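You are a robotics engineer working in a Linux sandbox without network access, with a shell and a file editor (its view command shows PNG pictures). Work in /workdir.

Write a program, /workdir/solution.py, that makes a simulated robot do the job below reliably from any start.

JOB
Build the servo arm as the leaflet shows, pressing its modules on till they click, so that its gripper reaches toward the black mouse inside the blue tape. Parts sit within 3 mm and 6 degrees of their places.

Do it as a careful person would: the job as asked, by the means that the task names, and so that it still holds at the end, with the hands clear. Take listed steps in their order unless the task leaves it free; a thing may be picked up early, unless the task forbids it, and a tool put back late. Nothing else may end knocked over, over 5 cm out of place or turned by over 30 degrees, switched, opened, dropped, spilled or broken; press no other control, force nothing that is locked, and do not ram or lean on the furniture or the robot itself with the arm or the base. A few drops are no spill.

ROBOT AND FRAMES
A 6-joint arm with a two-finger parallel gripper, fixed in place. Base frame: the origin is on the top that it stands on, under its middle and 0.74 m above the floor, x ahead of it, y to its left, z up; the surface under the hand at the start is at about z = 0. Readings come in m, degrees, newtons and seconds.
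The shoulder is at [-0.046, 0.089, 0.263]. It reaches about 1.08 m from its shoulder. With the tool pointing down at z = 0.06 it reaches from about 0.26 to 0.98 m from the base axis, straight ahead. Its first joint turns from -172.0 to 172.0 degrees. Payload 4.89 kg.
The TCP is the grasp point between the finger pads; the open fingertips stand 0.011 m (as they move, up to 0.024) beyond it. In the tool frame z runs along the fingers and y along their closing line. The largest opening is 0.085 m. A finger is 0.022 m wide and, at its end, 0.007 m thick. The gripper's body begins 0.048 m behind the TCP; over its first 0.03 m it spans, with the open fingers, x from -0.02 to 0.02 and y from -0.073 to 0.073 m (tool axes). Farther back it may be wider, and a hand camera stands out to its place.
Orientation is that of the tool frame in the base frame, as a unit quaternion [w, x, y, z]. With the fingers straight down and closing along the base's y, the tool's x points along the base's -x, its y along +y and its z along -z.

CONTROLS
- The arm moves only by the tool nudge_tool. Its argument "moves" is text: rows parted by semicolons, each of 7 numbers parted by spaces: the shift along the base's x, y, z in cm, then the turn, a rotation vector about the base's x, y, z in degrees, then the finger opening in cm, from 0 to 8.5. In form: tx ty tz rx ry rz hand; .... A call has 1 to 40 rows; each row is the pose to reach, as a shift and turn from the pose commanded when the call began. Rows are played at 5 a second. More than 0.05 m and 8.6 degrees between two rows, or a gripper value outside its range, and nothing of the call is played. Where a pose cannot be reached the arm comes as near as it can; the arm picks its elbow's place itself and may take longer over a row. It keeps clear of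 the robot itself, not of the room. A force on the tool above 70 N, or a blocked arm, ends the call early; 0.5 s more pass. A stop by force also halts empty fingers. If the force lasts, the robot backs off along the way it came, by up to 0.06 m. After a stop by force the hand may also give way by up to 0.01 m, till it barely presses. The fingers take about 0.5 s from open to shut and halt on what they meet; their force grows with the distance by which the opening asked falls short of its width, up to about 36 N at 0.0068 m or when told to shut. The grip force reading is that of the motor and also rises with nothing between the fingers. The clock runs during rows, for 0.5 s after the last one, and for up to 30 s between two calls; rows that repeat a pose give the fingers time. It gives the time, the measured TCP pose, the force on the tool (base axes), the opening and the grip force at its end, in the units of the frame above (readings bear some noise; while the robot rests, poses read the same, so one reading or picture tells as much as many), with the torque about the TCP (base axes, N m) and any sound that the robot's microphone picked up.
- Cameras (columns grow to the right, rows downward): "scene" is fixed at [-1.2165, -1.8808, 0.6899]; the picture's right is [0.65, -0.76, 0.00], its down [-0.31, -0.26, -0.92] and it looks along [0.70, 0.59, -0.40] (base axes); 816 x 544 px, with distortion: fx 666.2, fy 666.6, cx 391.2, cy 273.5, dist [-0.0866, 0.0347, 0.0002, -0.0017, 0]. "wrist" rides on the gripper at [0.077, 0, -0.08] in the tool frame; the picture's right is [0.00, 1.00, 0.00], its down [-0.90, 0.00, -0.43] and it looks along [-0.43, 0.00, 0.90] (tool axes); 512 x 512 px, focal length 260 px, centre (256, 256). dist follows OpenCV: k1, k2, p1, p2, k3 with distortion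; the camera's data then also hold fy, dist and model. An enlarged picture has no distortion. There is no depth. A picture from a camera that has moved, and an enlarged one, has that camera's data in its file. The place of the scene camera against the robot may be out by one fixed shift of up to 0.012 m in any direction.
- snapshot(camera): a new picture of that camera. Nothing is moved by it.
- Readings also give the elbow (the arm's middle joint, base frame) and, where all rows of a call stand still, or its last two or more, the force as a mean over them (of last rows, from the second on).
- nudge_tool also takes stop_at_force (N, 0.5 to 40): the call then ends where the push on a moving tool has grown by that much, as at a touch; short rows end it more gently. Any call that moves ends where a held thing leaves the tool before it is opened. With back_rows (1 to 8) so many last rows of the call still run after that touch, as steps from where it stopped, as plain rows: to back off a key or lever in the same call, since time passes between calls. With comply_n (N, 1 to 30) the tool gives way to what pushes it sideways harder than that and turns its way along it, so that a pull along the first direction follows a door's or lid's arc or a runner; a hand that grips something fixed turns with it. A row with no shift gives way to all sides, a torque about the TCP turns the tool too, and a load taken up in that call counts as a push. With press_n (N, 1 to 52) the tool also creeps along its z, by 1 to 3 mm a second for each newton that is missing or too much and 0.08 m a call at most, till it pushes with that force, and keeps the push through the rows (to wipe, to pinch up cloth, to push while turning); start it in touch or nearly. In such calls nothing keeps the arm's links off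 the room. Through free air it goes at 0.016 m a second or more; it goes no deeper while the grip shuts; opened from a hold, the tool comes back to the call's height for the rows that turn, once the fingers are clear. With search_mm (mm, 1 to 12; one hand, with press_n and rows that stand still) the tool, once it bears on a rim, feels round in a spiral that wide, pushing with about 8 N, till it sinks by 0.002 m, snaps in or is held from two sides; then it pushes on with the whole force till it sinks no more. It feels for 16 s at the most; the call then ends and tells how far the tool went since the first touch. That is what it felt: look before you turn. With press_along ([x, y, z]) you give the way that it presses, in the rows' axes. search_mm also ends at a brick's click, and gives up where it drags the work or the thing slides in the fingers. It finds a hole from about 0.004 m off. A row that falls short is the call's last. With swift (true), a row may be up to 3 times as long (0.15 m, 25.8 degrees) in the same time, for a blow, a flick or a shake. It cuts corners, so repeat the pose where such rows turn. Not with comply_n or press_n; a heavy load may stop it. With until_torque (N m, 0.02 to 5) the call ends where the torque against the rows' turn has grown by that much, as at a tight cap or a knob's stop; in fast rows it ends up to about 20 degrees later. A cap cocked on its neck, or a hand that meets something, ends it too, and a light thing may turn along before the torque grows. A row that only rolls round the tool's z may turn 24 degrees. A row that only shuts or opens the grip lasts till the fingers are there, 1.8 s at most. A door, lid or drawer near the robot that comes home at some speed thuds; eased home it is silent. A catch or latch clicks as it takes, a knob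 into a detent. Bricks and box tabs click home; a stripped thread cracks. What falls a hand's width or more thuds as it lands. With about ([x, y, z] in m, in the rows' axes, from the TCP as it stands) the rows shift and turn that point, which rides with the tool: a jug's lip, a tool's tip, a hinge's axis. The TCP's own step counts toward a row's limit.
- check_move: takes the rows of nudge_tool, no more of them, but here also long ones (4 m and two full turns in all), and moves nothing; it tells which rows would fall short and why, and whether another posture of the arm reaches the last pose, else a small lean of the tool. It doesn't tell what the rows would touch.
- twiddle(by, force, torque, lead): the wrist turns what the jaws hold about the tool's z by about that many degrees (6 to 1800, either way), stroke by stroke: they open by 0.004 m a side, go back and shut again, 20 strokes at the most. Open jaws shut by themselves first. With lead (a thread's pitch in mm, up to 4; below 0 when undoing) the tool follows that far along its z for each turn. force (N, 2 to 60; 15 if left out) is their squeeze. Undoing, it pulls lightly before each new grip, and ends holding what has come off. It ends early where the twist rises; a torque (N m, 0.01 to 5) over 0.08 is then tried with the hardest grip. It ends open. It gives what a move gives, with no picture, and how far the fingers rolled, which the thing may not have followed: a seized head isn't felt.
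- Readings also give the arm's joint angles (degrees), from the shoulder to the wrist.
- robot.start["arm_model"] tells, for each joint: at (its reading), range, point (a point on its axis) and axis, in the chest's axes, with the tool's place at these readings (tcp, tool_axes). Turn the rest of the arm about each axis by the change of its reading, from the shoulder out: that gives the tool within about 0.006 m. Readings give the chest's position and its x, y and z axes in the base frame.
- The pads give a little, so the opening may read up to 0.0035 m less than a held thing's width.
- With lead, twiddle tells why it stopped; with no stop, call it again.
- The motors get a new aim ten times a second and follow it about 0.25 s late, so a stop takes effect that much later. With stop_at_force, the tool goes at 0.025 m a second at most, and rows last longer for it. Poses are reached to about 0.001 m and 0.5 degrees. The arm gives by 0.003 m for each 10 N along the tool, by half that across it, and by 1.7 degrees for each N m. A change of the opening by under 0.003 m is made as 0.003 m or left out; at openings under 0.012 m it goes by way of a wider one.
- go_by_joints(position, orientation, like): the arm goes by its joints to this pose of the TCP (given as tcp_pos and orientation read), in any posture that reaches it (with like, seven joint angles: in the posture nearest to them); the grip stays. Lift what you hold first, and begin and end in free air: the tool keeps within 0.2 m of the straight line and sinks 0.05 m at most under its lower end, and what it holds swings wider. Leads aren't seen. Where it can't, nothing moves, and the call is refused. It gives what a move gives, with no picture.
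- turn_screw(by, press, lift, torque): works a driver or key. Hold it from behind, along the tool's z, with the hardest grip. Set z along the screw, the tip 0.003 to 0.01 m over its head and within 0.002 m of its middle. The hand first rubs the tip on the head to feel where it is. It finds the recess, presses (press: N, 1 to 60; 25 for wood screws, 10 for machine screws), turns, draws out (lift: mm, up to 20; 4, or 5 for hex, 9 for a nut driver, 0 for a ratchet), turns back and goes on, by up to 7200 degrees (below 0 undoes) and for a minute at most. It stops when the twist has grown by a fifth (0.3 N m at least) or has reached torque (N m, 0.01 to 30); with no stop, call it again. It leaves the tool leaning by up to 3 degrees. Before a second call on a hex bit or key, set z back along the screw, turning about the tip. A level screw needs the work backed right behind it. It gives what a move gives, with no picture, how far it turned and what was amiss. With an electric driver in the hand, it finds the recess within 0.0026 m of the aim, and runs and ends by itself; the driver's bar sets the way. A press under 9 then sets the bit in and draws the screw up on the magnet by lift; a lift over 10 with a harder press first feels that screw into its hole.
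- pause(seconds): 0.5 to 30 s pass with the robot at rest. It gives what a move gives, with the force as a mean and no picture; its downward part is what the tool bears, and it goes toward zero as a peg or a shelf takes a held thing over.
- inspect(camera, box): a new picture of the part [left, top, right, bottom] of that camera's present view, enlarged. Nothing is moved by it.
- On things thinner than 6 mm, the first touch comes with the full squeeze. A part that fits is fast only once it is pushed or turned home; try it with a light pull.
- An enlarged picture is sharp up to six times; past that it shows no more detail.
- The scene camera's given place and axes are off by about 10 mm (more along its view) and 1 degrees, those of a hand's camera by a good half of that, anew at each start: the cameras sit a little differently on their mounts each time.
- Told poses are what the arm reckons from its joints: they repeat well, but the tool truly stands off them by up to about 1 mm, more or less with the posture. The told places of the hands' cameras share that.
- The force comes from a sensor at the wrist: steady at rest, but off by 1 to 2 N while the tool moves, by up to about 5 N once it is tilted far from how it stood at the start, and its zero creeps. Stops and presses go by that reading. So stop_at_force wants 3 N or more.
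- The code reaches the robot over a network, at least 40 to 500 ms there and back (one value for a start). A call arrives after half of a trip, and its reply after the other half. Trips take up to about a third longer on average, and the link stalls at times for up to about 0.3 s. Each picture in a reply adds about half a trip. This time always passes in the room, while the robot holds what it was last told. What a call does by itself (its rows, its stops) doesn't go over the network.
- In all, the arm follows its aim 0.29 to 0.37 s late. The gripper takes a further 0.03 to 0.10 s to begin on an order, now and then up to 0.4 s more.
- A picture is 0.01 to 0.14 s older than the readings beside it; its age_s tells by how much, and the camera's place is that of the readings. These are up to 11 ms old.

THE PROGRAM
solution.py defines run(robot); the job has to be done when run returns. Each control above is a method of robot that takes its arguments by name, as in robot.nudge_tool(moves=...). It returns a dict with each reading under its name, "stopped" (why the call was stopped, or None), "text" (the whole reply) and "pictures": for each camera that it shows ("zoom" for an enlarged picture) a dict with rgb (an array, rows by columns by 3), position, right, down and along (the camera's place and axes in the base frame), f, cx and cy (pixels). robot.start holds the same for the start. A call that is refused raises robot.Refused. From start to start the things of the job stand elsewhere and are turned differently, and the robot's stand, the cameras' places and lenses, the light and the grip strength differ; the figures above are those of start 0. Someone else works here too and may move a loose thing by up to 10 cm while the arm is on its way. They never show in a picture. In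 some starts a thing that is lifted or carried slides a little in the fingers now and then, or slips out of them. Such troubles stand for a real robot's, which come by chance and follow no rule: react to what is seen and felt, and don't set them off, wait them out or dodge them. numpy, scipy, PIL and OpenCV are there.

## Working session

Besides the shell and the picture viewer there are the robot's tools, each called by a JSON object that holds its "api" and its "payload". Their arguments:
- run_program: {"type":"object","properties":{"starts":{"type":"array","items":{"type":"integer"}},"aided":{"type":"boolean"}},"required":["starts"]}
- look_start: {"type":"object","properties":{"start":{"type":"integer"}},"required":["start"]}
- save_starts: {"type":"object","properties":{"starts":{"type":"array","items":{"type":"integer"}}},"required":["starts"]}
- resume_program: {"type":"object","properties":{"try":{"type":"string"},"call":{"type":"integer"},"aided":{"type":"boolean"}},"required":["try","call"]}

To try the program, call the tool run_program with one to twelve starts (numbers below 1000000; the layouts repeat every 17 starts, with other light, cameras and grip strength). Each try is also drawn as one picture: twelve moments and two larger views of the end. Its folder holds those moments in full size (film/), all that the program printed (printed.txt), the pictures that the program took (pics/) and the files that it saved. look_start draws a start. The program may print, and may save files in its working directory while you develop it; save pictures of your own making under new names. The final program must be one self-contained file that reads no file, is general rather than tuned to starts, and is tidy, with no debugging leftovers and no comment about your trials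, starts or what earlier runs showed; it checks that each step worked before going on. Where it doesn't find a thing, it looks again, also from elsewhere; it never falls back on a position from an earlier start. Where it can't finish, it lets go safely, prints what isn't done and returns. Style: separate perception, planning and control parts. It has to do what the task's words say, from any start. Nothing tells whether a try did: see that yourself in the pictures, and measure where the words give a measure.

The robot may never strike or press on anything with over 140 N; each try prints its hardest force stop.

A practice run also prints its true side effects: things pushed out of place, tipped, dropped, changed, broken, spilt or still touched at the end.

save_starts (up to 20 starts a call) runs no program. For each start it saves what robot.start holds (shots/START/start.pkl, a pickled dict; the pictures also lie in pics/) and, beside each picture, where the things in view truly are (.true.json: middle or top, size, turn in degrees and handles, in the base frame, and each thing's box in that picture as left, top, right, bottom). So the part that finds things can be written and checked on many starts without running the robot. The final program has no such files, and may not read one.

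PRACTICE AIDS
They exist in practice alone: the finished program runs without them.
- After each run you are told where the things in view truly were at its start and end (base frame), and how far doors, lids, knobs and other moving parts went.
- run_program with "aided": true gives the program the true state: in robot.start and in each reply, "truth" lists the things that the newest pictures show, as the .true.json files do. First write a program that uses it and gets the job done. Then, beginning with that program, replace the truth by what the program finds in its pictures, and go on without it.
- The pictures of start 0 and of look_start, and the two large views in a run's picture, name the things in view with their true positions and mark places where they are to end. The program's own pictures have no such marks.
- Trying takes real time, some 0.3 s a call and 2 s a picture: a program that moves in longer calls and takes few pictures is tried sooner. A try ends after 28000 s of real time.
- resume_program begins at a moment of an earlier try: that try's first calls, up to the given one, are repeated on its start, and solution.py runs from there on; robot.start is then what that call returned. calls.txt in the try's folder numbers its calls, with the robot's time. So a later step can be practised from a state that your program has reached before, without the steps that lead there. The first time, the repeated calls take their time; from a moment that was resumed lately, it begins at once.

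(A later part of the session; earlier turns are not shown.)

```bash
        """How far along each pixel's ray the hand begins; infinite where it is not in the way."""
        rays = self.rays(pixels) @ self.tool[:3, :3]
        rays[np.abs(rays) < 1e-9] = 1e-9
        boxes = hand_boxes(self.opening)[:7] + np.array([-grow, grow])[:, None]
        reach = (boxes[:, :, None] - self.lens.mount[:3, 3]) / rays
        enter, leave = reach.min(1).max(2), reach.max(1).min(2)
        return np.where((enter < leave) & (enter > 0), enter, np.inf).min(0)


@dataclass
class Outline:
    """Points on the edges that a shape should show in a view."""
    points: np.ndarray      # in the base frame
    pixels: np.ndarray
    normals: np.ndarray     # across the edge, in the picture
    change: np.ndarray      # the way the colour changes along the normal; zero if unknown
    scale: float            # pixels per mm
    length: float           # mm of edge per point


def outline(view, shape, place, others=(), spacing=5.0):
    """The visible edges between unlike materials. Others are (shape, pose) that may stand in the way."""
    eye = apply(inverse(place), view.frame[:3, 3])
    scale = view.focal / np.linalg.norm(eye - shape.middle)
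    ends, owner, crease = [], [], []
    for number, solid in enumerate(shape.solids):
        facing = (solid.planes[:, :3] @ eye + solid.planes[:, 3] > 0)[solid.sides]
        square = (solid.planes[solid.sides[:, 0], :3] * solid.planes[solid.sides[:, 1], :3]).sum(1) < 0.1
        inner = facing.all(1) & square & (solid.material in CREASED)
        used = inner | (facing[:, 0] != facing[:, 1])
        ends.append(solid.edges[used])
        owner.append(np.full(used.sum(), number))
        crease.append(inner[used])
    ends, owner, crease = np.concatenate(ends), np.concatenate(owner), np.concatenate(crease)
    drawn = view.pixels(apply(place, ends))
    counts = np.minimum(np.linalg.norm(drawn[:, 1] - drawn[:, 0], axis=1) / spacing + 0.7, 200).astype(int)
    edge = np.repeat(np.arange(len(ends)), counts)
    share = (np.arange(len(edge)) - (np.cumsum(counts) - counts)[edge] + 0.5) / counts[edge]
    points = apply(place, ends[edge, 0] + share[:, None] * (ends[edge, 1] - ends[edge, 0]))
    pixels = view.pixels(points)
    inside = view.holds(pixels, 5)
    edge, points, pixels = edge[inside], points[inside], pixels[inside]
    normals = unit(drawn[edge, 1] - drawn[edge, 0])[:, ::-1] * [-1, 1]

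    rays = view.rays(np.concatenate([pixels, pixels - 1.2 * normals, pixels + 1.2 * normals]))
    depth, hit = (a.reshape(3, -1) for a in shape.cast(eye, rays @ place[:3, :3]))
    distance = apply(inverse(view.frame), points)[:, 2]
    names = np.array([solid.material for solid in shape.solids] + ['table'])
    before, after = names[hit[1]], names[hit[2]]
    visible = (depth[0] > distance - 0.4) & ((hit[1] == owner[edge]) | (hit[2] == owner[edge]))
    hand = view.behind_hand(pixels)
    visible &= (hand > distance) & (np.isinf(hand) | (hit[1:] >= 0).all(0))
    for other, there in others:
        start = apply(inverse(there), view.frame[:3, 3])
        far, which = (a.reshape(3, -1) for a in other.cast(start, rays @ there[:3, :3]))
        visible &= far[0] > distance - 1.0
        behind = np.array([solid.material for solid in other.solids] + ['table'])[which]
        before = np.where(far[1] < depth[1], behind[1], before)
        after = np.where(far[2] < depth[2], behind[2], after)
        depth = np.minimum(depth, far)
    change = np.array([np.subtract(COLOURS[b], COLOURS[a]) for a, b in zip(before, after)]).reshape(-1, 3)
    dark = np.isin([before, after], ('black', 'gloss'))
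    known = (np.linalg.norm(change, axis=1) > 0.5) & (dark.any(0) | ~np.isin([before, after], SHINY).any(0))
    keep = visible & (((before != after) & ~dark.all(0)) | crease[edge])
    return Outline(points[keep], pixels[keep], normals[keep], (unit(change) * known[:, None])[keep],
                   scale, spacing / scale)


def find_edges(view, lines, reach):
    """For each point of an outline: how many pixels off the picture's edge lies, and its contrast."""
    reach = max(3, int(reach * lines.scale))
    steps = np.arange(-reach - 2.0, reach + 3.0)
    across = lines.pixels[:, None] + steps[None, :, None] * lines.normals[:, None]
    along = (lines.normals[:, ::-1] * [1, -1])[:, None]
    profile = np.mean([view.sample(view.smooth, across + side * along) for side in (-1.5, 0, 1.5)], axis=0)
    slope = (profile[:, 2:] - profile[:, :-2]) / 2
    slope = np.where(lines.change.any(1)[:, None], (slope * lines.change[:, None]).sum(2), np.linalg.norm(slope, axis=2))
    left, mid, right = slope[:, :-2], slope[:, 1:-1], slope[:, 2:]
    steps = steps[2:-2]
    merit = np.where((mid >= left) & (mid > right), np.sqrt(np.maximum(mid, 0)), 0) * np.exp(-0.7 * (steps / reach) ** 2)
    best = (np.arange(len(merit)), merit.argmax(1))
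    fine = 0.5 * (left - right)[best] / np.minimum((left - 2 * mid + right)[best], -1e-6)
    return steps[best[1]] + np.clip(fine, -1, 1), np.where(merit[best] > 0, mid[best], 0)


def edge_equations(view, lines, reach):
    """Misses in mm, their weights, and the way each point has to move to shrink its miss."""
    if not len(lines.points):
        return np.zeros(0), np.zeros(0), np.zeros((0, 3))
    offset, contrast = find_edges(view, lines, reach)
    seen = apply(inverse(view.frame), lines.points)
    way = np.c_[lines.normals, -(lines.normals * seen[:, :2]).sum(1) / seen[:, 2]]
    weight = np.clip((contrast - 1.5) / 6, 0, 1) * lines.length / 10 / 0.15 ** 2
    return offset * seen[:, 2] / view.focal, weight, way @ view.frame[:3, :3].T


def motion_columns(points, way, about):
    """How the misses answer to a shift along, and a turn about, the axes of a frame."""
    return np.c_[way @ about[:3, :3], np.radians(np.cross(points - about[:3, 3], way) @ about[:3, :3])]


def robust_step(matrix, miss, weight, sigmas, so_far, reach):
    """Least squares step that pays little heed to outliers and keeps near the first guess."""
    prior = np.asarray(sigmas, float) ** -2
    step = np.zeros(len(prior))
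    for tolerance in np.geomspace(reach, max(reach / 4, 0.25), 6):
        trust = weight / (1 + ((miss - matrix @ step) / tolerance) ** 2) ** 2
        step = np.linalg.solve(matrix.T @ (matrix * trust[:, None]) + np.diag(prior),
                               matrix.T @ (trust * miss) - prior * so_far)
    return step


@dataclass
class Sighting:
    """A fitted pose, and for each view the share of the outline that the picture bears out."""
    place: np.ndarray
    support: np.ndarray


ON_TABLE = (20, 20, 0.25, 0.05, 0.05, 20)
POSE_NOISE = 0.25


def fit_pose(shape, place, views, sigmas=ON_TABLE, reaches=(4, 2.5, 1.5, 1, 0.8), others=(), axes=None):
    """Moves a shape till its edges meet those in the views.

    The sigmas say how freely it may shift along and turn about the given axes (else the base's).
    """
    sigmas = np.r_[sigmas, np.full(3 * len(views), POSE_NOISE if len(views) > 1 else 1e-3)]
    total = np.zeros(len(sigmas))
    for reach in reaches:
        about = pose(apply(place, shape.middle), np.eye(3) if axes is None else axes)
        rows, misses, weights = [], [], []
        for k, view in enumerate(views):
            own = slice(6 + 3 * k, 9 + 3 * k)
            lines = outline(view, shape, shifted(place, total[own]), others)
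            miss, weight, way = edge_equations(view, lines, reach)
            block = np.zeros((len(miss), len(sigmas)))
            block[:, :6], block[:, own] = motion_columns(lines.points, way, about), way
            rows.append(block), misses.append(miss), weights.append(weight)
        step = robust_step(np.concatenate(rows), np.concatenate(misses), np.concatenate(weights), sigmas, total, reach)
        total += step
        place = about @ small_pose(step[:6]) @ inverse(about) @ place
    return Sighting(place, np.array([support(view, shape, shifted(place, total[6 + 3 * k:9 + 3 * k]), others)
                                     for k, view in enumerate(views)]))


def support(view, shape, place, others=()):
    """The share of a shape's outline that a view bears out; not a number if little of it shows."""
    lines = outline(view, shape, place, others)
    if len(lines.points) < 12:
        return np.nan
    offset, contrast = find_edges(view, lines, 1.5)
    return float(np.mean((np.abs(offset) < max(0.6 * lines.scale, 0.9)) & (contrast > 2.0)))


def calibrate(lens, views, board):
    """Finds the camera's place on the tool and the board's pose from views of the board."""
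    sigmas = np.r_[30, 30, 3, 0.1, 0.1, 10, 10, 10, 10, 1, 1, 1, np.full(3 * len(views), POSE_NOISE)]
    total = np.zeros(len(sigmas))
    for reach in (7, 5, 4, 3, 2, 1.5, 1, 1):
        rows, misses, weights = [], [], []
        for k, view in enumerate(views):
            own = slice(12 + 3 * k, 15 + 3 * k)
            lines = outline(view, BOARD, shifted(board, total[own]), spacing=7)
            miss, weight, way = edge_equations(view, lines, reach)
            block = np.zeros((len(miss), len(sigmas)))
            block[:, :6] = motion_columns(lines.points, way, board)
            block[:, 6:12], block[:, own] = -motion_columns(lines.points, way, view.frame), way
            rows.append(block), misses.append(miss), weights.append(weight * 0.2)
        step = robust_step(np.concatenate(rows), np.concatenate(misses), np.concatenate(weights), sigmas, total, reach)
        total += step
        board = board @ small_pose(step[:6])
        lens.mount = lens.mount @ small_pose(step[6:12])
    return Sighting(board, np.array([support(view, BOARD, shifted(board, total[12 + 3 * k:15 + 3 * k]))
                                     for k, view in enumerate(views)]))


def guess_mount(lens, views, boards):
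    """Roughly places the camera so that the board's poses, found view by view, come to agree."""
    middles = np.array([board[:3, 3] for board in boards])
    rows = [np.c_[view.frame[:3, :3], -np.eye(3)] for view in views]
    matrix = np.r_[np.concatenate(rows), np.diag([0.05, 0.05, 0.05, 0, 0, 1])]
    wanted = np.r_[-middles.ravel(), np.zeros(6)]
    answer = np.linalg.lstsq(matrix, wanted, rcond=None)[0]
    lens.mount = lens.mount @ pose(answer[:3])
    return pose(answer[3:], yaw=yaw_of(np.sum(boards, axis=0)))
EOF
sed -i 's/^import itertools/import functools\nimport itertools/' src/10_geometry.py
cat > src/40_planning.py <<'EOF'


# ======================================================================================
# Planning
# ======================================================================================

class Kinematics:
    """The arm's joint angles and links for a tool pose, with the elbow up and the wrist down."""

    def __init__(self, start):
        model = start['arm_model']
        points, axes = np.array(model['point']) * 1000, np.array(model['axis'])
        side = axes[1]
        self.shoulder = np.array(start['chest position']) * 1000 + points[0]
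        self.offset = (points[6] - points[0]) @ side
        self.upper, self.fore, self.wrist = (np.linalg.norm(np.cross(points[b] - points[a], side))
                                             for a, b in ((1, 3), (3, 4), (4, 5)))
        self.wrist = abs((points[6] - points[4]) @ axes[5])
        self.hand = (np.array(model['tcp']) * 1000 - points[5]) @ axes[6]
        self.limits = np.delete(np.array(model['range']), 2, axis=0) + [3, -3]
        self.limits[2] = (9, 156)
        self.limits[4] = (25, 155)

    def solve(self, tool):
        """Joint angles and the links as (end, end, radius); None where the pose is out of reach."""
        along = tool[:3, 2]
        centre = tool[:3, 3] - self.hand * along
        x, y, _ = centre - self.shoulder
        if np.hypot(x, y) < self.offset + 12:
            return None
        swing = np.degrees(np.arctan2(y, x) - np.arcsin(self.offset / np.hypot(x, y)))
        ahead, side = heading(swing), heading(swing + 90)
        stub = unit(np.array([-along[2] * side[1], along[2] * side[0], along[0] * side[1] - along[1] * side[0]]))
        knuckle = centre - self.wrist * stub
        out, up = (knuckle - self.shoulder) @ ahead, knuckle[2] - self.shoulder[2]
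        cosine = (out ** 2 + up ** 2 - self.upper ** 2 - self.fore ** 2) / (2 * self.upper * self.fore)
        if abs(cosine) > 1:
            return None
        bend = np.arccos(cosine)
        lean = np.arctan2(out, up) - np.arctan2(self.fore * np.sin(bend), self.upper + self.fore * cosine)
        pitch = lean + bend - np.arctan2(-stub[2], stub @ ahead)
        roll = np.arctan2(tool[:3, 1] @ stub, -tool[:3, 0] @ stub)
        joints = np.r_[swing, np.degrees([lean, bend, pitch, np.arccos(np.clip(along @ side, -1, 1)), roll])]
        if (joints < self.limits[:, 0]).any() or (joints > self.limits[:, 1]).any():
            return None
        elbow = self.shoulder + self.upper * (ahead * np.sin(lean) + np.array(Z) * np.cos(lean))
        aside = self.offset * side
        links = [(self.shoulder + aside, elbow + aside, 62), (elbow, elbow + aside, 62), (elbow, knuckle - aside, 50),
                 (knuckle - aside - 20 * side, knuckle, 46), (knuckle - 25 * stub, centre, 44),
                 (centre - 25 * along, centre + 90 * along, 44)]
        return joints, links

    def reaches(self, tool):
        return self.solve(tool) is not None

    def coordinates(self, tool):
        """Bearing, radius, height, lean (x, y) and yaw; the yaw follows the last joint's winding."""
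        x, y, _ = tool[:3, 3] - self.shoulder
        along = tool[:3, 2]
        lean = unit([along[1], -along[0], 0]) * np.degrees(np.arccos(np.clip(-along[2], -1, 1)))
        bearing, yaw = np.degrees(np.arctan2(y, x)), yaw_of(turn(-lean) @ tool[:3, :3] @ DOWNWARD)
        solved = self.solve(tool)
        wound = solved[0][0] - solved[0][5] if solved else bearing
        return np.array([bearing, np.hypot(x, y), tool[2, 3], lean[0], lean[1], wound + wrap(yaw - wound)])

    def tool_at(self, values):
        bearing, radius, height, lean_x, lean_y, yaw = values
        place = np.r_[self.shoulder[:2] + radius * heading(bearing)[:2], height]
        return pose(place, turn((lean_x, lean_y, 0)) @ turn((0, 0, yaw)) @ DOWNWARD)


@functools.cache
def surface(shape):
    """Points spread over a shape's surface."""
    spacing = float(np.clip(shape.radius / 16, 3.5, 14))
    clouds = []
    for solid in shape.solids:
        for first, second in solid.edges:
            clouds.append(np.linspace(first, second, 2 + int(np.linalg.norm(second - first) / spacing)))
        lines = [np.linspace(a, b, 2 + int((b - a) / spacing)) for a, b in zip(solid.low, solid.high)]
        grid = np.stack(np.meshgrid(*lines), -1).reshape(-1, 3)
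        gaps = solid.gap(grid)
        clouds.append(grid[(gaps < 0.01) & (gaps > -0.9 * spacing)])
    cloud = np.concatenate(clouds)
    return cloud[np.unique(np.round(cloud / (spacing / 2)), axis=0, return_index=True)[1]]


@dataclass
class Scene:
    """What the robot knows of the table."""
    board: np.ndarray = None
    table: float = 0.0
    loose: dict = field(default_factory=dict)       # name of a part: its pose
    built: dict = field(default_factory=dict)       # name of a part: its pose on the board
    fixtures: list = field(default_factory=list)    # (shape, pose)
    clutter: np.ndarray = field(default_factory=lambda: np.zeros((0, 3)))

    def seat(self, name):
        return self.board @ pose(PARTS[name].seat)

    def things(self, without=None):
        """All known things as (shape, pose)."""
        found = [(PARTS[name].shape, place) for name, place in self.loose.items() if name != without]
        found += [(PARTS[name].shape, self.board @ place) for name, place in self.built.items() if name != without]
        return found + self.fixtures + ([] if self.board is None else [(BOARD, self.board)])

    def cloud(self, without=None):
        return np.concatenate([apply(place, surface(shape)) for shape, place in self.things(without)] + [self.clutter])


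def box_gaps(boxes, points):
    """The least distance from each box to some points."""
    if not len(points):
        return np.full(len(boxes), np.inf)
    outside = np.maximum(boxes[:, None, 0] - points, points - boxes[:, None, 1])
    return (np.sqrt((np.maximum(outside, 0) ** 2).sum(2)) + np.minimum(outside.max(2), 0)).min(1)


CORNERS = np.array(list(itertools.product((0, 1), repeat=3)))


def lowest(boxes, frame):
    return apply(frame, boxes[:, CORNERS, np.arange(3)])[..., 2].min()


def shape_boxes(shape):
    return np.array([(solid.low, solid.high) for solid in shape.solids])


@dataclass
class Load:
    """A part in the fingers."""
    name: str
    pinch: Pinch
    hold: np.ndarray        # the part's pose in the tool's frame

    @property
    def shape(self):
        return PARTS[self.name].shape


class Space:
    """Tells how far the hand, its load and the arm keep from the things on the table."""

    def __init__(self, kinematics, scene, without=None):
        self.kinematics, self.table = kinematics, scene.table
        self.points = scene.cloud(without)
        tall = self.points[self.points[:, 2] > 45]
        self.tall = tall[np.unique(np.round(tall / 10), axis=0, return_index=True)[1]]

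    def near(self, boxes, frame, within):
        local = apply(inverse(frame), self.points)
        close = ((local > boxes[:, 0].min(0) - within) & (local < boxes[:, 1].max(0) + within)).all(1)
        return min(box_gaps(boxes, local[close]).min(), within)

    def room(self, tool, opening, load=None, within=30.0):
        """The least gap, counted up to a limit; below zero where the pose is blocked or out of reach."""
        solved = self.kinematics.solve(tool)
        if solved is None:
            return -100.0
        boxes = hand_boxes(opening)
        if lowest(boxes[:2], tool) < self.table + 1.2:
            return -100.0
        gap = min(self.near(boxes[:6], tool, within), self.near(boxes[6:], tool, within),
                  lowest(boxes[4:], tool) - self.table)
        for first, second, radius in solved[1]:
            gap = min(gap, min(first[2], second[2]) - radius - self.table)
            if len(self.tall) and min(first[2], second[2]) - radius - within < self.tall[:, 2].max():
                share = np.clip((self.tall - first) @ (second - first) / ((second - first) ** 2).sum(), 0, 1)
                nearest = np.linalg.norm(self.tall - first - share[:, None] * (second - first), axis=1).min()
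                gap = min(gap, nearest - radius - 6)
        if load is not None:
            gap = min(gap, self.near(shape_boxes(load.shape), tool @ load.hold, within))
        return gap

    def room_along(self, tools, opening, load=None, needed=-99.0):
        least = np.inf
        for tool in tools:
            least = min(least, self.room(tool, opening, load))
            if least < needed:
                break
        return least


def straight(first, second, spacing=20.0):
    """Poses on the straight way between two poses, without the first."""
    shift, spin = second[:3, 3] - first[:3, 3], turn_of(second[:3, :3] @ first[:3, :3].T)
    count = int(max(np.linalg.norm(shift) / spacing, np.linalg.norm(spin) / 6)) + 1
    return [pose(first[:3, 3] + shift * k / count, turn(spin * k / count) @ first[:3, :3]) for k in range(1, count + 1)]


def arc(kinematics, first, second, height):
    """Poses that rise to a height, swing over and sink again; lower where the reach demands it."""
    start, goal = kinematics.coordinates(first), kinematics.coordinates(second)
    change = goal - start
    length = np.hypot(np.radians(change[0]) * max(start[1], goal[1]), change[1])
    count = int(max(length / 22, (abs(change[5]) + np.hypot(*change[3:5])) / 6)) + 1
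    corners = []
    for share in np.linspace(0, 1, count + 1):
        values = start + share * change
        for level in np.r_[np.arange(height, min(start[2], goal[2]), -12.0), values[2]]:
            tool = kinematics.tool_at(np.r_[values[:2], level, values[3:]])
            if kinematics.reaches(tool):
                corners.append(tool)
                break
        else:
            return None
    corners = [first] + corners + [second]
    return [tool for a, b in zip(corners, corners[1:]) if max(difference(a, b)) > 0.01 for tool in straight(a, b, 25)] or [second]


def route(space, first, second, opening, load=None, margin=22.0):
    """The lowest way between two poses that keeps a margin, or else the roomiest; None if all are blocked."""
    ends = min(space.room(first, opening, load), space.room(second, opening, load))
    needed = min(margin, ends - 1.5)
    best, best_room = None, min(3.0, needed - 1)
    floor = max(first[2, 3], second[2, 3])
    for height in floor + np.array([0, 25, 50, 80, 115, 150, 200, 260, 330]):
        tools = arc(space.kinematics, first, second, height)
        if tools is None:
            continue
        between = [tool for tool in tools if min(np.linalg.norm((tool - end)[:2, 3]) for end in (first, second)) > 35]
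        room = space.room_along(tools, opening, load, best_room)
        if room >= needed and space.room_along(between, opening, load, margin) >= margin:
            return tools
        if room > best_room:
            best, best_room = tools, room
    return best


def look_pose(lens, target, azimuth, elevation, distance):
    """The tool pose from which the camera looks straight at a point."""
    along = heading(azimuth) * np.cos(np.radians(elevation)) - np.array(Z) * np.sin(np.radians(elevation))
    right = heading(azimuth + 90)
    camera = pose(np.asarray(target) - along * distance, np.c_[right, np.cross(along, right), along])
    return camera @ inverse(lens.mount)


def pinch_pose(pinch, place, flip, lean=0.0, slide=0.0, lift=0.0):
    """The tool's pose for a pinch on a part; None unless the fingers would close level."""
    closing = place[:3, :3] @ np.array(pinch.closing, float) * flip
    if abs(closing[2]) > 0.3:
        return None
    along = turn(closing * lean) @ unit(-np.array(Z) + closing * closing[2])
    frame = pose(apply(place, pinch.point), np.c_[np.cross(closing, along), closing, along])
    return shifted(frame @ pose((slide, 0, pinch.depth - tip_reach(pinch.width))), (0, 0, lift))


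@dataclass
class Pick:
    """How to take a part: the tool's pose, the opening on the way in, and the gap that leaves."""
    load: Load
    tool: np.ndarray
    opening: float
    room: float

    def hover(self, distance):
        return self.tool @ pose((0, 0, -distance))


def plan_pick(space, name, place, pinch, tool):
    """The best opening for taking a part with the tool at a pose; None if the hand has no room."""
    if tool is None or not space.kinematics.reaches(tool):
        return None
    own = apply(inverse(tool) @ place, surface(PARTS[name].shape))
    best = None
    for extra in (18, 12, 8, 5):
        opening = min(pinch.width + extra, FULL_OPENING)
        swept = hand_boxes(opening)
        swept[:, 0, 2] -= 60
        self_gap = min(box_gaps(swept, own).min(), box_gaps(hand_boxes(pinch.width)[2:], own).min() + 1.5)
        if self_gap < 1.5:
            continue
        way = [tool @ pose((0, 0, -back)) for back in (0, 15, 35, 60)]
        room = min(space.room_along(way, opening, needed=1.0), space.room(tool, pinch.width), extra / 2)
        if room > 1.0 and (best is None or room > best.room):
            best = Pick(Load(name, pinch, inverse(tool) @ place), tool, opening, room)
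        if room >= extra / 2:
            break
    return best


def plan_seating(space, scene, name):
    """Takes and seats a part with the tool upright: the pick and the part's pose on the board, or None."""
    part, place = PARTS[name], scene.loose[name]
    if place[2, 2] < 0.98:
        return None
    options = []
    for rank, pinch in enumerate(pinch for pinch in part.pinches if pinch.seats):
        for flip, spin in itertools.product((1, -1), np.arange(0, 360, part.period) if part.period < 180 else (0,)):
            if flip < 0 and part.period < 180:
                continue
            start = place @ pose(yaw=spin)
            pick = plan_pick(space, name, start, pinch, pinch_pose(pinch, start, flip))
            if pick is None:
                continue
            for end_spin in np.arange(0, 360, max(part.period, 90)):
                seat = pose(part.seat, yaw=end_spin)
                tool = scene.board @ seat @ inverse(pick.load.hold)
                room = space.room_along([shifted(tool, (0, 0, up)) for up in (0, 20, 50)], pinch.width + 8, needed=0.8)
                if room < 0.8:
                    continue
                rolls = [space.kinematics.solve(t)[0][5] for t in (pick.tool, tool)]
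                wide = space.room(shifted(tool, (0, 0, 45)), pinch.width + 8)
                cost = (-min(pick.room, 7) - 0.5 * min(room, 4) - 0.1 * wide + abs(rolls[0] - rolls[1]) / 200
                        + sum(max(abs(roll) - 160, 0) for roll in rolls) / 2 + (1.5 * rank if len(part.pinches) < 8 else 0))
                if part.keyed_unseen:
                    cost += max(abs(rolls[1]) - 100, 0)
                options.append((cost, pick, seat))
    return min(options, key=lambda option: option[0])[1:] if options else None
EOF
cat > src/50_control.py <<'EOF'


# ======================================================================================
# Control
# ======================================================================================

class Trouble(Exception):
    """A step did not go as planned."""


class Arm:
    """Moves the tool and takes pictures."""

    def __init__(self, robot):
        self.robot = robot
        self.lens = Lens()
        self.opening = FULL_OPENING         # as last asked for
        self.camera_offsets = []
        self.note(robot.start)
        self.aim = self.tool

    def note(self, reply):
        w, x, y, z = reply['orientation']
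        self.tool = pose(np.array(reply['tcp_pos']) * 1000, Rotation.from_quat([x, y, z, w]).as_matrix())
        self.width = reply['width'] * 1000
        self.force = np.array(reply['ft_force'])
        self.reply = reply
        return reply

    def play(self, tools, opening=None, **options):
        """Plays poses as rows, in one call."""
        self.opening = self.opening if opening is None else float(np.clip(opening, 0, FULL_OPENING))
        rows = [np.r_[(tool[:3, 3] - self.aim[:3, 3]) / 10, turn_of(tool[:3, :3] @ self.aim[:3, :3].T), self.opening / 10]
                for tool in tools]
        reply = self.note(self.robot.nudge_tool(moves='; '.join(' '.join(f'{v:.3f}' for v in row) for row in rows), **options))
        if reply['stopped'] or 'press_n' in options or difference(tools[-1], self.tool)[0] > 2:
            self.aim = self.tool
        else:
            self.aim = blend(tools[-1], self.tool, 0.5)
        return reply

    def follow(self, tools, opening=None, speed=1.0):
        """Goes through the poses, starting and ending gently."""
        rows = pace([self.aim] + list(tools), speed)
        rows += [rows[-1]] * 2
        for first in range(0, len(rows), 40):
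            reply = self.play(rows[first:first + 40], opening)
            if reply['stopped']:
                raise Trouble(f"the arm stopped on its way: {reply['stopped']}")
        if difference(rows[-1], self.tool)[0] > 5:
            raise Trouble('the arm fell short of its aim')

    def move(self, tool, opening=None, speed=1.0):
        self.follow(straight(self.aim, tool), opening, speed)

    def feel(self, tool, force, spacing=5.0):
        """Goes straight to a pose unless the tool meets something; tells whether it did."""
        rows = straight(self.aim, tool, spacing)
        return bool(self.play(rows[:39] + [rows[:39][-1]], stop_at_force=force)['stopped'])

    def fingers(self, opening, rows=3):
        return self.play([self.aim] * rows, opening)

    def view(self, points=None, pad=1.25):
        """A picture; enlarged on the given points, if any."""
        if points is None:
            picture = self.robot.snapshot(camera='wrist')['pictures']['wrist']
        else:
            whole = self.robot.start['pictures']['wrist']
            pixels = View(whole, self.tool, self.width, self.lens).pixels(points)
            side = whole['rgb'].shape[0]
            low, high = np.clip(pixels.min(0), 0, side), np.clip(pixels.max(0), 0, side)
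            size = int(np.clip((high - low).max() * pad, side / 5, side - 2))
            left, top = np.clip((low + high - size) / 2, 0, side - size).astype(int)
            reply = self.robot.inspect(camera='wrist', box=[int(left), int(top), int(left + size), int(top + size)])
            picture = reply['pictures']['zoom']
        axes = Rotation.from_matrix(np.c_[picture['right'], picture['down'], picture['along']]).as_matrix()
        told = pose(np.array(picture['position']) * 1000, axes) @ inverse(TOLD_MOUNT)
        self.camera_offsets.append(told[:3, 3] - self.tool[:3, 3])
        told = shifted(told, -np.mean(self.camera_offsets, axis=0))
        return View(picture, blend(self.tool, told, 0.5), self.width, self.lens)


def blend(first, second, share):
    step = turn_of(second[:3, :3] @ first[:3, :3].T)
    return pose(first[:3, 3] + share * (second - first)[:3, 3], turn(step * share) @ first[:3, :3])


def pace(tools, speed):
    """Rows along a path, within the limits of a row and slower at both ends."""
    efforts = [max(shift / 44, spin / 8) / speed for shift, spin in map(difference, tools, tools[1:])]
    marks = np.r_[0, np.cumsum(efforts)] + np.arange(len(tools)) * 1e-9
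    count = int(np.ceil(marks[-1] + 1.2))
    steps = np.minimum(np.minimum(np.arange(1, count + 1), np.arange(count, 0, -1)) * 0.4, 1)
    while steps.sum() < marks[-1]:
        steps = np.insert(steps, len(steps) // 2, 1.0)
    places = np.interp(np.cumsum(steps) / steps.sum() * marks[-1], marks, np.arange(len(tools)))
    return [blend(tools[min(int(at), len(tools) - 2)], tools[min(int(at), len(tools) - 2) + 1],
                  at - min(int(at), len(tools) - 2)) for at in places]
EOF
cat > dev/aided.py <<'EOF'

import pickle
NAMES={'arm battery':'battery','black mouse':'mouse','servo controller':'controller','red stop button':'stop button','blue elbow servo':'elbow servo','forearm tube':'forearm','small gripper':'gripper','white camera':'camera'}
def truth_pose(o,shape): return pose((o['centre'][0]*1000,o['centre'][1]*1000,0),yaw=o['yaw'])@pose((-shape.middle[0],-shape.middle[1],0))
def run(robot):
    np.set_printoptions(suppress=True,precision=2,linewidth=200)
    arm=Arm(robot); kin=Kinematics(robot.start); scene=Scene(); LOG=[]; TR={}
    def truth(rep):
        for o in rep.get('truth',[]) or []: TR[NAMES.get(o['name'],o['name'])]=o
    ins=robot.inspect; 
    def insp(**k):
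        r=ins(**k); truth(r); return r
    robot.inspect=insp
    def view(tag,pts=None,**k):
        v=arm.view(pts); LOG.append(dict(tag=tag,rgb=v.rgb,f=v.focal,c=v.centre+0.5,tool=v.tool,w=v.opening,**k)); return v
    def go(tool,opening,load=None,without=None):
        w=route(Space(kin,scene,without),arm.aim,tool,opening,load)
        if w is None: raise Trouble('no route')
        arm.follow(w,opening if load is None else None)
    def say(tag):
        r=arm.reply; t=[l for l in r['text'].split('\n') if not any(l.startswith(k) for k in ('time_s','tcp_pos','orient','ft_','width','grip_f','joint','elbow','chest'))]
        print('   ',tag,'t',r['time_s'],arm.tool[:3,3],'F',r['ft_force'],r['ft_torque'],'w',round(arm.width,1),r['grip_force'],t)
    truth(robot.start)
    try:
        arm.move(shifted(arm.aim,(0,0,400-arm.aim[2,3])))
        for b in (30,0,-30):
            go(kin.tool_at([b,560,400,0,0,b]),85); truth(robot.snapshot(camera='wrist'))
        print(sorted(TR))
        scene.board=truth_pose(TR['arm base board'],BOARD)
        scene.fixtures=[(STAND,truth_pose(TR['wooden gripper stand'],STAND))]+[(LEAFLET,truth_pose(TR[n],LEAFLET)) for n in('arm leaflet','board leaflet') if n in TR]
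        for n in PARTS: scene.loose[n]=truth_pose(TR[n],PARTS[n].shape)
        vs=[]; by=yaw_of(scene.board)
        for az,el in ((0,85),(0,55),(70,55),(110,80),(-60,60),(-120,75)):
            t=look_pose(arm.lens,scene.board[:3,3],by+az,el,370)
            if Space(kin,scene).room(t,85)<20: continue
            go(t,85); vs.append(view('cal',apply(scene.board,BOARD.points)))
        bs=[fit_pose(BOARD,scene.board,[v],(20,20,20,.1,.1,5),(18,14,10,7,5,3,2)).place for v in vs]
        s=calibrate(arm.lens,vs,guess_mount(arm.lens,vs,bs)); scene.board=s.place; scene.table=s.place[2,3]
        print('board',s.place[:3,3],yaw_of(s.place),turn_of(s.place),s.support,'mount',arm.lens.mount[:3,3])
        LOG.append(dict(tag='mount',mount=arm.lens.mount,board=scene.board))
        for w in (0,85):
            arm.fingers(w,5); view('fingers',apply(arm.tool,[[0,-w/2-15,25],[0,w/2+15,-20],[-11,0,-20],[11,0,25]]))
        for x,y in ((-330,-130),(-330,120),(-60,130),(-60,-170),(230,-170),(230,120),(420,100),(420,-170)):
            c=apply(scene.board,(x,y,0)); br=np.degrees(np.arctan2(c[1],c[0]))
            for el in (85,75,65,55):
                t=look_pose(arm.lens,c,br,el,460)
                if Space(kin,scene).room(t,85)>25: break
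            else: continue
            go(t,85); view('survey'); view('survey',c+np.array([[150,150,0],[-150,-150,0],[150,-150,0],[-150,150,0]]))
        for n,part in PARTS.items():
            print('==',n); sh=part.shape
            scene.loose[n]=shifted(scene.loose[n],(0,0,scene.table))
            plan=plan_seating(Space(kin,scene,n),scene,n)
            if plan is None: print('no plan'); continue
            pick,seat=plan; T=pick.tool@pick.load.hold
            go(pick.hover(60),pick.opening)
            v=view('hover',apply(T,sh.points),name=n,T=T); s=fit_pose(sh,T,[v],others=scene.things(n)); print('  seen',s.place[:3,3]-T[:3,3],wrap(yaw_of(s.place)-yaw_of(T)),s.support,'room',pick.room,pick.opening,pick.load.pinch)
            T=s.place if n!='stop button' else pose(s.place[:3,3],T[:3,:3]); tool=T@inverse(pick.load.hold); load=pick.load
            arm.move(tool@pose((0,0,-25))); arm.feel(tool,8); say('down')
            arm.fingers(0,4); say('shut')
            load.hold=inverse(arm.tool)@T; load.hold[1,3]=(inverse(tool)@T)[1,3]
            view('grip',apply(arm.tool@load.hold,sh.points),name=n,T=arm.tool@load.hold)
            del scene.loose[n]
            arm.move(shifted(arm.aim,(0,0,40))); say('lift')
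            end=scene.board@seat@inverse(load.hold)
            go(shifted(end,(0,0,part.travel+40)),load.pinch.width,load); say('over')
            T=arm.tool@load.hold; v=view('over',np.r_[apply(T,sh.points),apply(scene.board@seat,sh.points)],name=n,T=T)
            s=fit_pose(sh,T,[v],(3,.3,1,.5,3,.5),axes=arm.tool[:3,:3]); d=inverse(arm.tool)@s.place; print('  in hand',d[:3,3]-load.hold[:3,3],turn_of(d[:3,:3]@load.hold[:3,:3].T),s.support)
            arm.move(shifted(end,(0,0,part.travel+4)),speed=.5); print('    end',end[:3,3])
            arm.feel(shifted(end,(0,0,-1)),5,1.5); say('touch %.1f'%(arm.tool[2,3]-end[2,3]))
            if part.clicks:
                if arm.tool[2,3]-end[2,3]>part.travel-3 and part.keyed_unseen:
                    for a in range(1,10):
                        arm.play([pose(arm.aim[:3,3],turn((0,0,k))@arm.aim[:3,:3]) for k in (2,4,6,8,10,10)],press_n=6); say('twist %.1f'%(arm.tool[2,3]-end[2,3]))
                        if arm.tool[2,3]-end[2,3]<part.travel-3: break
                for f in (12,20,30):
                    r=arm.play([arm.aim]*6,press_n=f); say('press %d %.1f'%(f,arm.tool[2,3]-end[2,3]))
                    if 'click' in r['text']: break
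            view('seated',apply(scene.board@seat,sh.points),name=n,T=scene.board@seat)
            arm.fingers(load.pinch.width+8); say('open')
            arm.move(shifted(arm.aim,(0,0,60)))
            scene.built[n]=seat; T=scene.board@seat
            v=view('after',apply(T,sh.points),name=n,T=T); s=fit_pose(sh,T,[v],others=scene.things(n)); print('  after',(inverse(T)@s.place)[:3,3],yaw_of(inverse(T)@s.place),s.support,TR[n]['centre'],TR[n]['yaw'],TR[n]['tilt'],TR[n]['foot_top_z'],apply(T,sh.middle))
    finally:
        pickle.dump(LOG,open('log.pkl','wb'))
EOF
cat src/[1-5]*.py dev/aided.py > solution.py; python3 - <<'EOF'
exec(open('/workdir/solution.py').read())
import time
d=pickle.load(open('/workdir/shots/4/start.pkl','rb')); k=Kinematics(d); print(vars(k)); print(TOLD_MOUNT.round(3))
w,x,y,z=d['orientation']; T=pose(np.array(d['tcp_pos'])*1000,Rotation.from_quat([x,y,z,w]).as_matrix()); print(k.solve(T)[0],d['joint angles'])
T=pose((590.6,290.3,352.8),Rotation.from_quat([-0.686,0.687,0.169,0.171]).as_matrix()); print(k.solve(T)[0],'4.6, 9.4, 0.0, 98.3, 110.3, 62.3, -84.7',k.coordinates(T),difference(k.tool_at(k.coordinates(T)),T))
print([(n,len(surface(p.shape))) for n,p in PARTS.items()],len(surface(BOARD)),len(surface(LEAFLET)))
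EOF
sed -n '/== start 10 /,/== start 11/p' layouts.txt
```

```text
{'shoulder': array([ 60.1,   0. , 263.1]), 'offset': np.float64(134.14103999999998), 'upper': np.float64(425.0468788864934), 'fore': np.float64(392.0772755328669), 'wrist': np.float64(99.94874999999995), 'hand': np.float64(242.06429), 'limits': array([[-167.,  167.],
       [ -92.,  109.],
       [   9.,  156.],
       [ -63.,  270.],
       [  25.,  155.],
       [-172.,  172.]])}
[[  0.     -0.903  -0.431  77.   ]
 [  1.      0.      0.      0.   ]
 [  0.     -0.431   0.903 -80.   ]
 [  0.      0.      0.      1.   ]]
[-92.61685825  -8.39685434 120.75079665 112.3487104   89.88552798
 -92.61686348] [-92.6, -8.4, 0.0, 120.7, 112.3, 89.9, -92.5]
[  4.61516875   9.37683449  98.47016164 110.47676373  62.29718966
 -84.65282844] 4.6, 9.4, 0.0, 98.3, 110.3, 62.3, -84.7 [ 2.86883431e+01  6.04734934e+02  3.52800000e+02  2.78169012e+01
 -1.83889561e-01  8.99165393e+01] (np.float64(6.355287432313019e-14), np.float64(5.959681051745138e-11))
[('battery', 814), ('mouse', 1897), ('stop button', 800), ('controller', 1808), ('base servo', 878), ('turntable', 930), ('shoulder servo', 1614), ('upper arm link', 1382), ('elbow servo', 1614), ('forearm', 837), ('counterweight', 528), ('wrist servo', 1667), ('gripper', 1000), ('camera', 445)] 2217 1850
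== start 10 [0.3626, 0.2897, 0.3464] [0.0, 0.0, 1.0, 0.0] [25.1, -11.5, 0.0, 114.9, 103.4, 90.0, 25.1] [ 0.9753 -1.2239  1.5033] 260.2 None (512, 512, 3)
    arm battery              [0.293, 0.442, 0.013] [0.05, 0.034, 0.026] 94.0 0 
    black mouse              [0.363, 0.345, 0.016] [0.092, 0.052, 0.032] -89.0 0 
    servo controller         [0.183, 0.346, 0.012] [0.06, 0.046, 0.023] 103.0 0 
    red stop button          [0.453, -0.016, 0.013] [0.03, 0.03, 0.026] -76.0 0 
    base servo               [0.528, 0.09, 0.024] [0.054, 0.02, 0.047] -122.0 0 
    turntable                [0.632, 0.032, 0.012] [0.056, 0.056, 0.023] -180.0 0 
    shoulder servo           [0.664, -0.042, 0.024] [0.045, 0.042, 0.048] -32.0 0 
    upper arm link           [0.895, 0.273, 0.039] [0.026, 0.032, 0.078] -144.0 0 
    blue elbow servo         [0.83, 0.18, 0.024] [0.045, 0.042, 0.048] 173.0 0 
    forearm tube             [0.664, 0.379, 0.013] [0.166, 0.028, 0.025] 1.0 0 
    counterweight            [0.851, 0.338, 0.008] [0.028, 0.028, 0.016] -25.0 0 
    wrist servo              [0.18, 0.213, 0.033] [0.074, 0.036, 0.065] -74.0 0 
    small gripper            [0.361, -0.047, 0.06] [0.022, 0.057, 0.119] -2.0 0 
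    white camera             [0.287, 0.364, 0.013] [0.024, 0.024, 0.026] 10.0 0 
    wooden gripper stand     [0.255, 0.165, 0.047] [0.06, 0.04, 0.093] 0.0 0 
    arm base board           [0.555, 0.22, 0.019] [0.28, 0.17, 0.038] 0.0 0 
== start 11 [0.3753, -0.3406, 0.3343] [-0.002, 0.0, 1.0, 0.0] [-63.9, -4.2, 0.0, 110.6, 106.3, 90.1, -63.9] [-2.0496 -0.1327  0.7366] 260.2 None (512, 512, 3)
```

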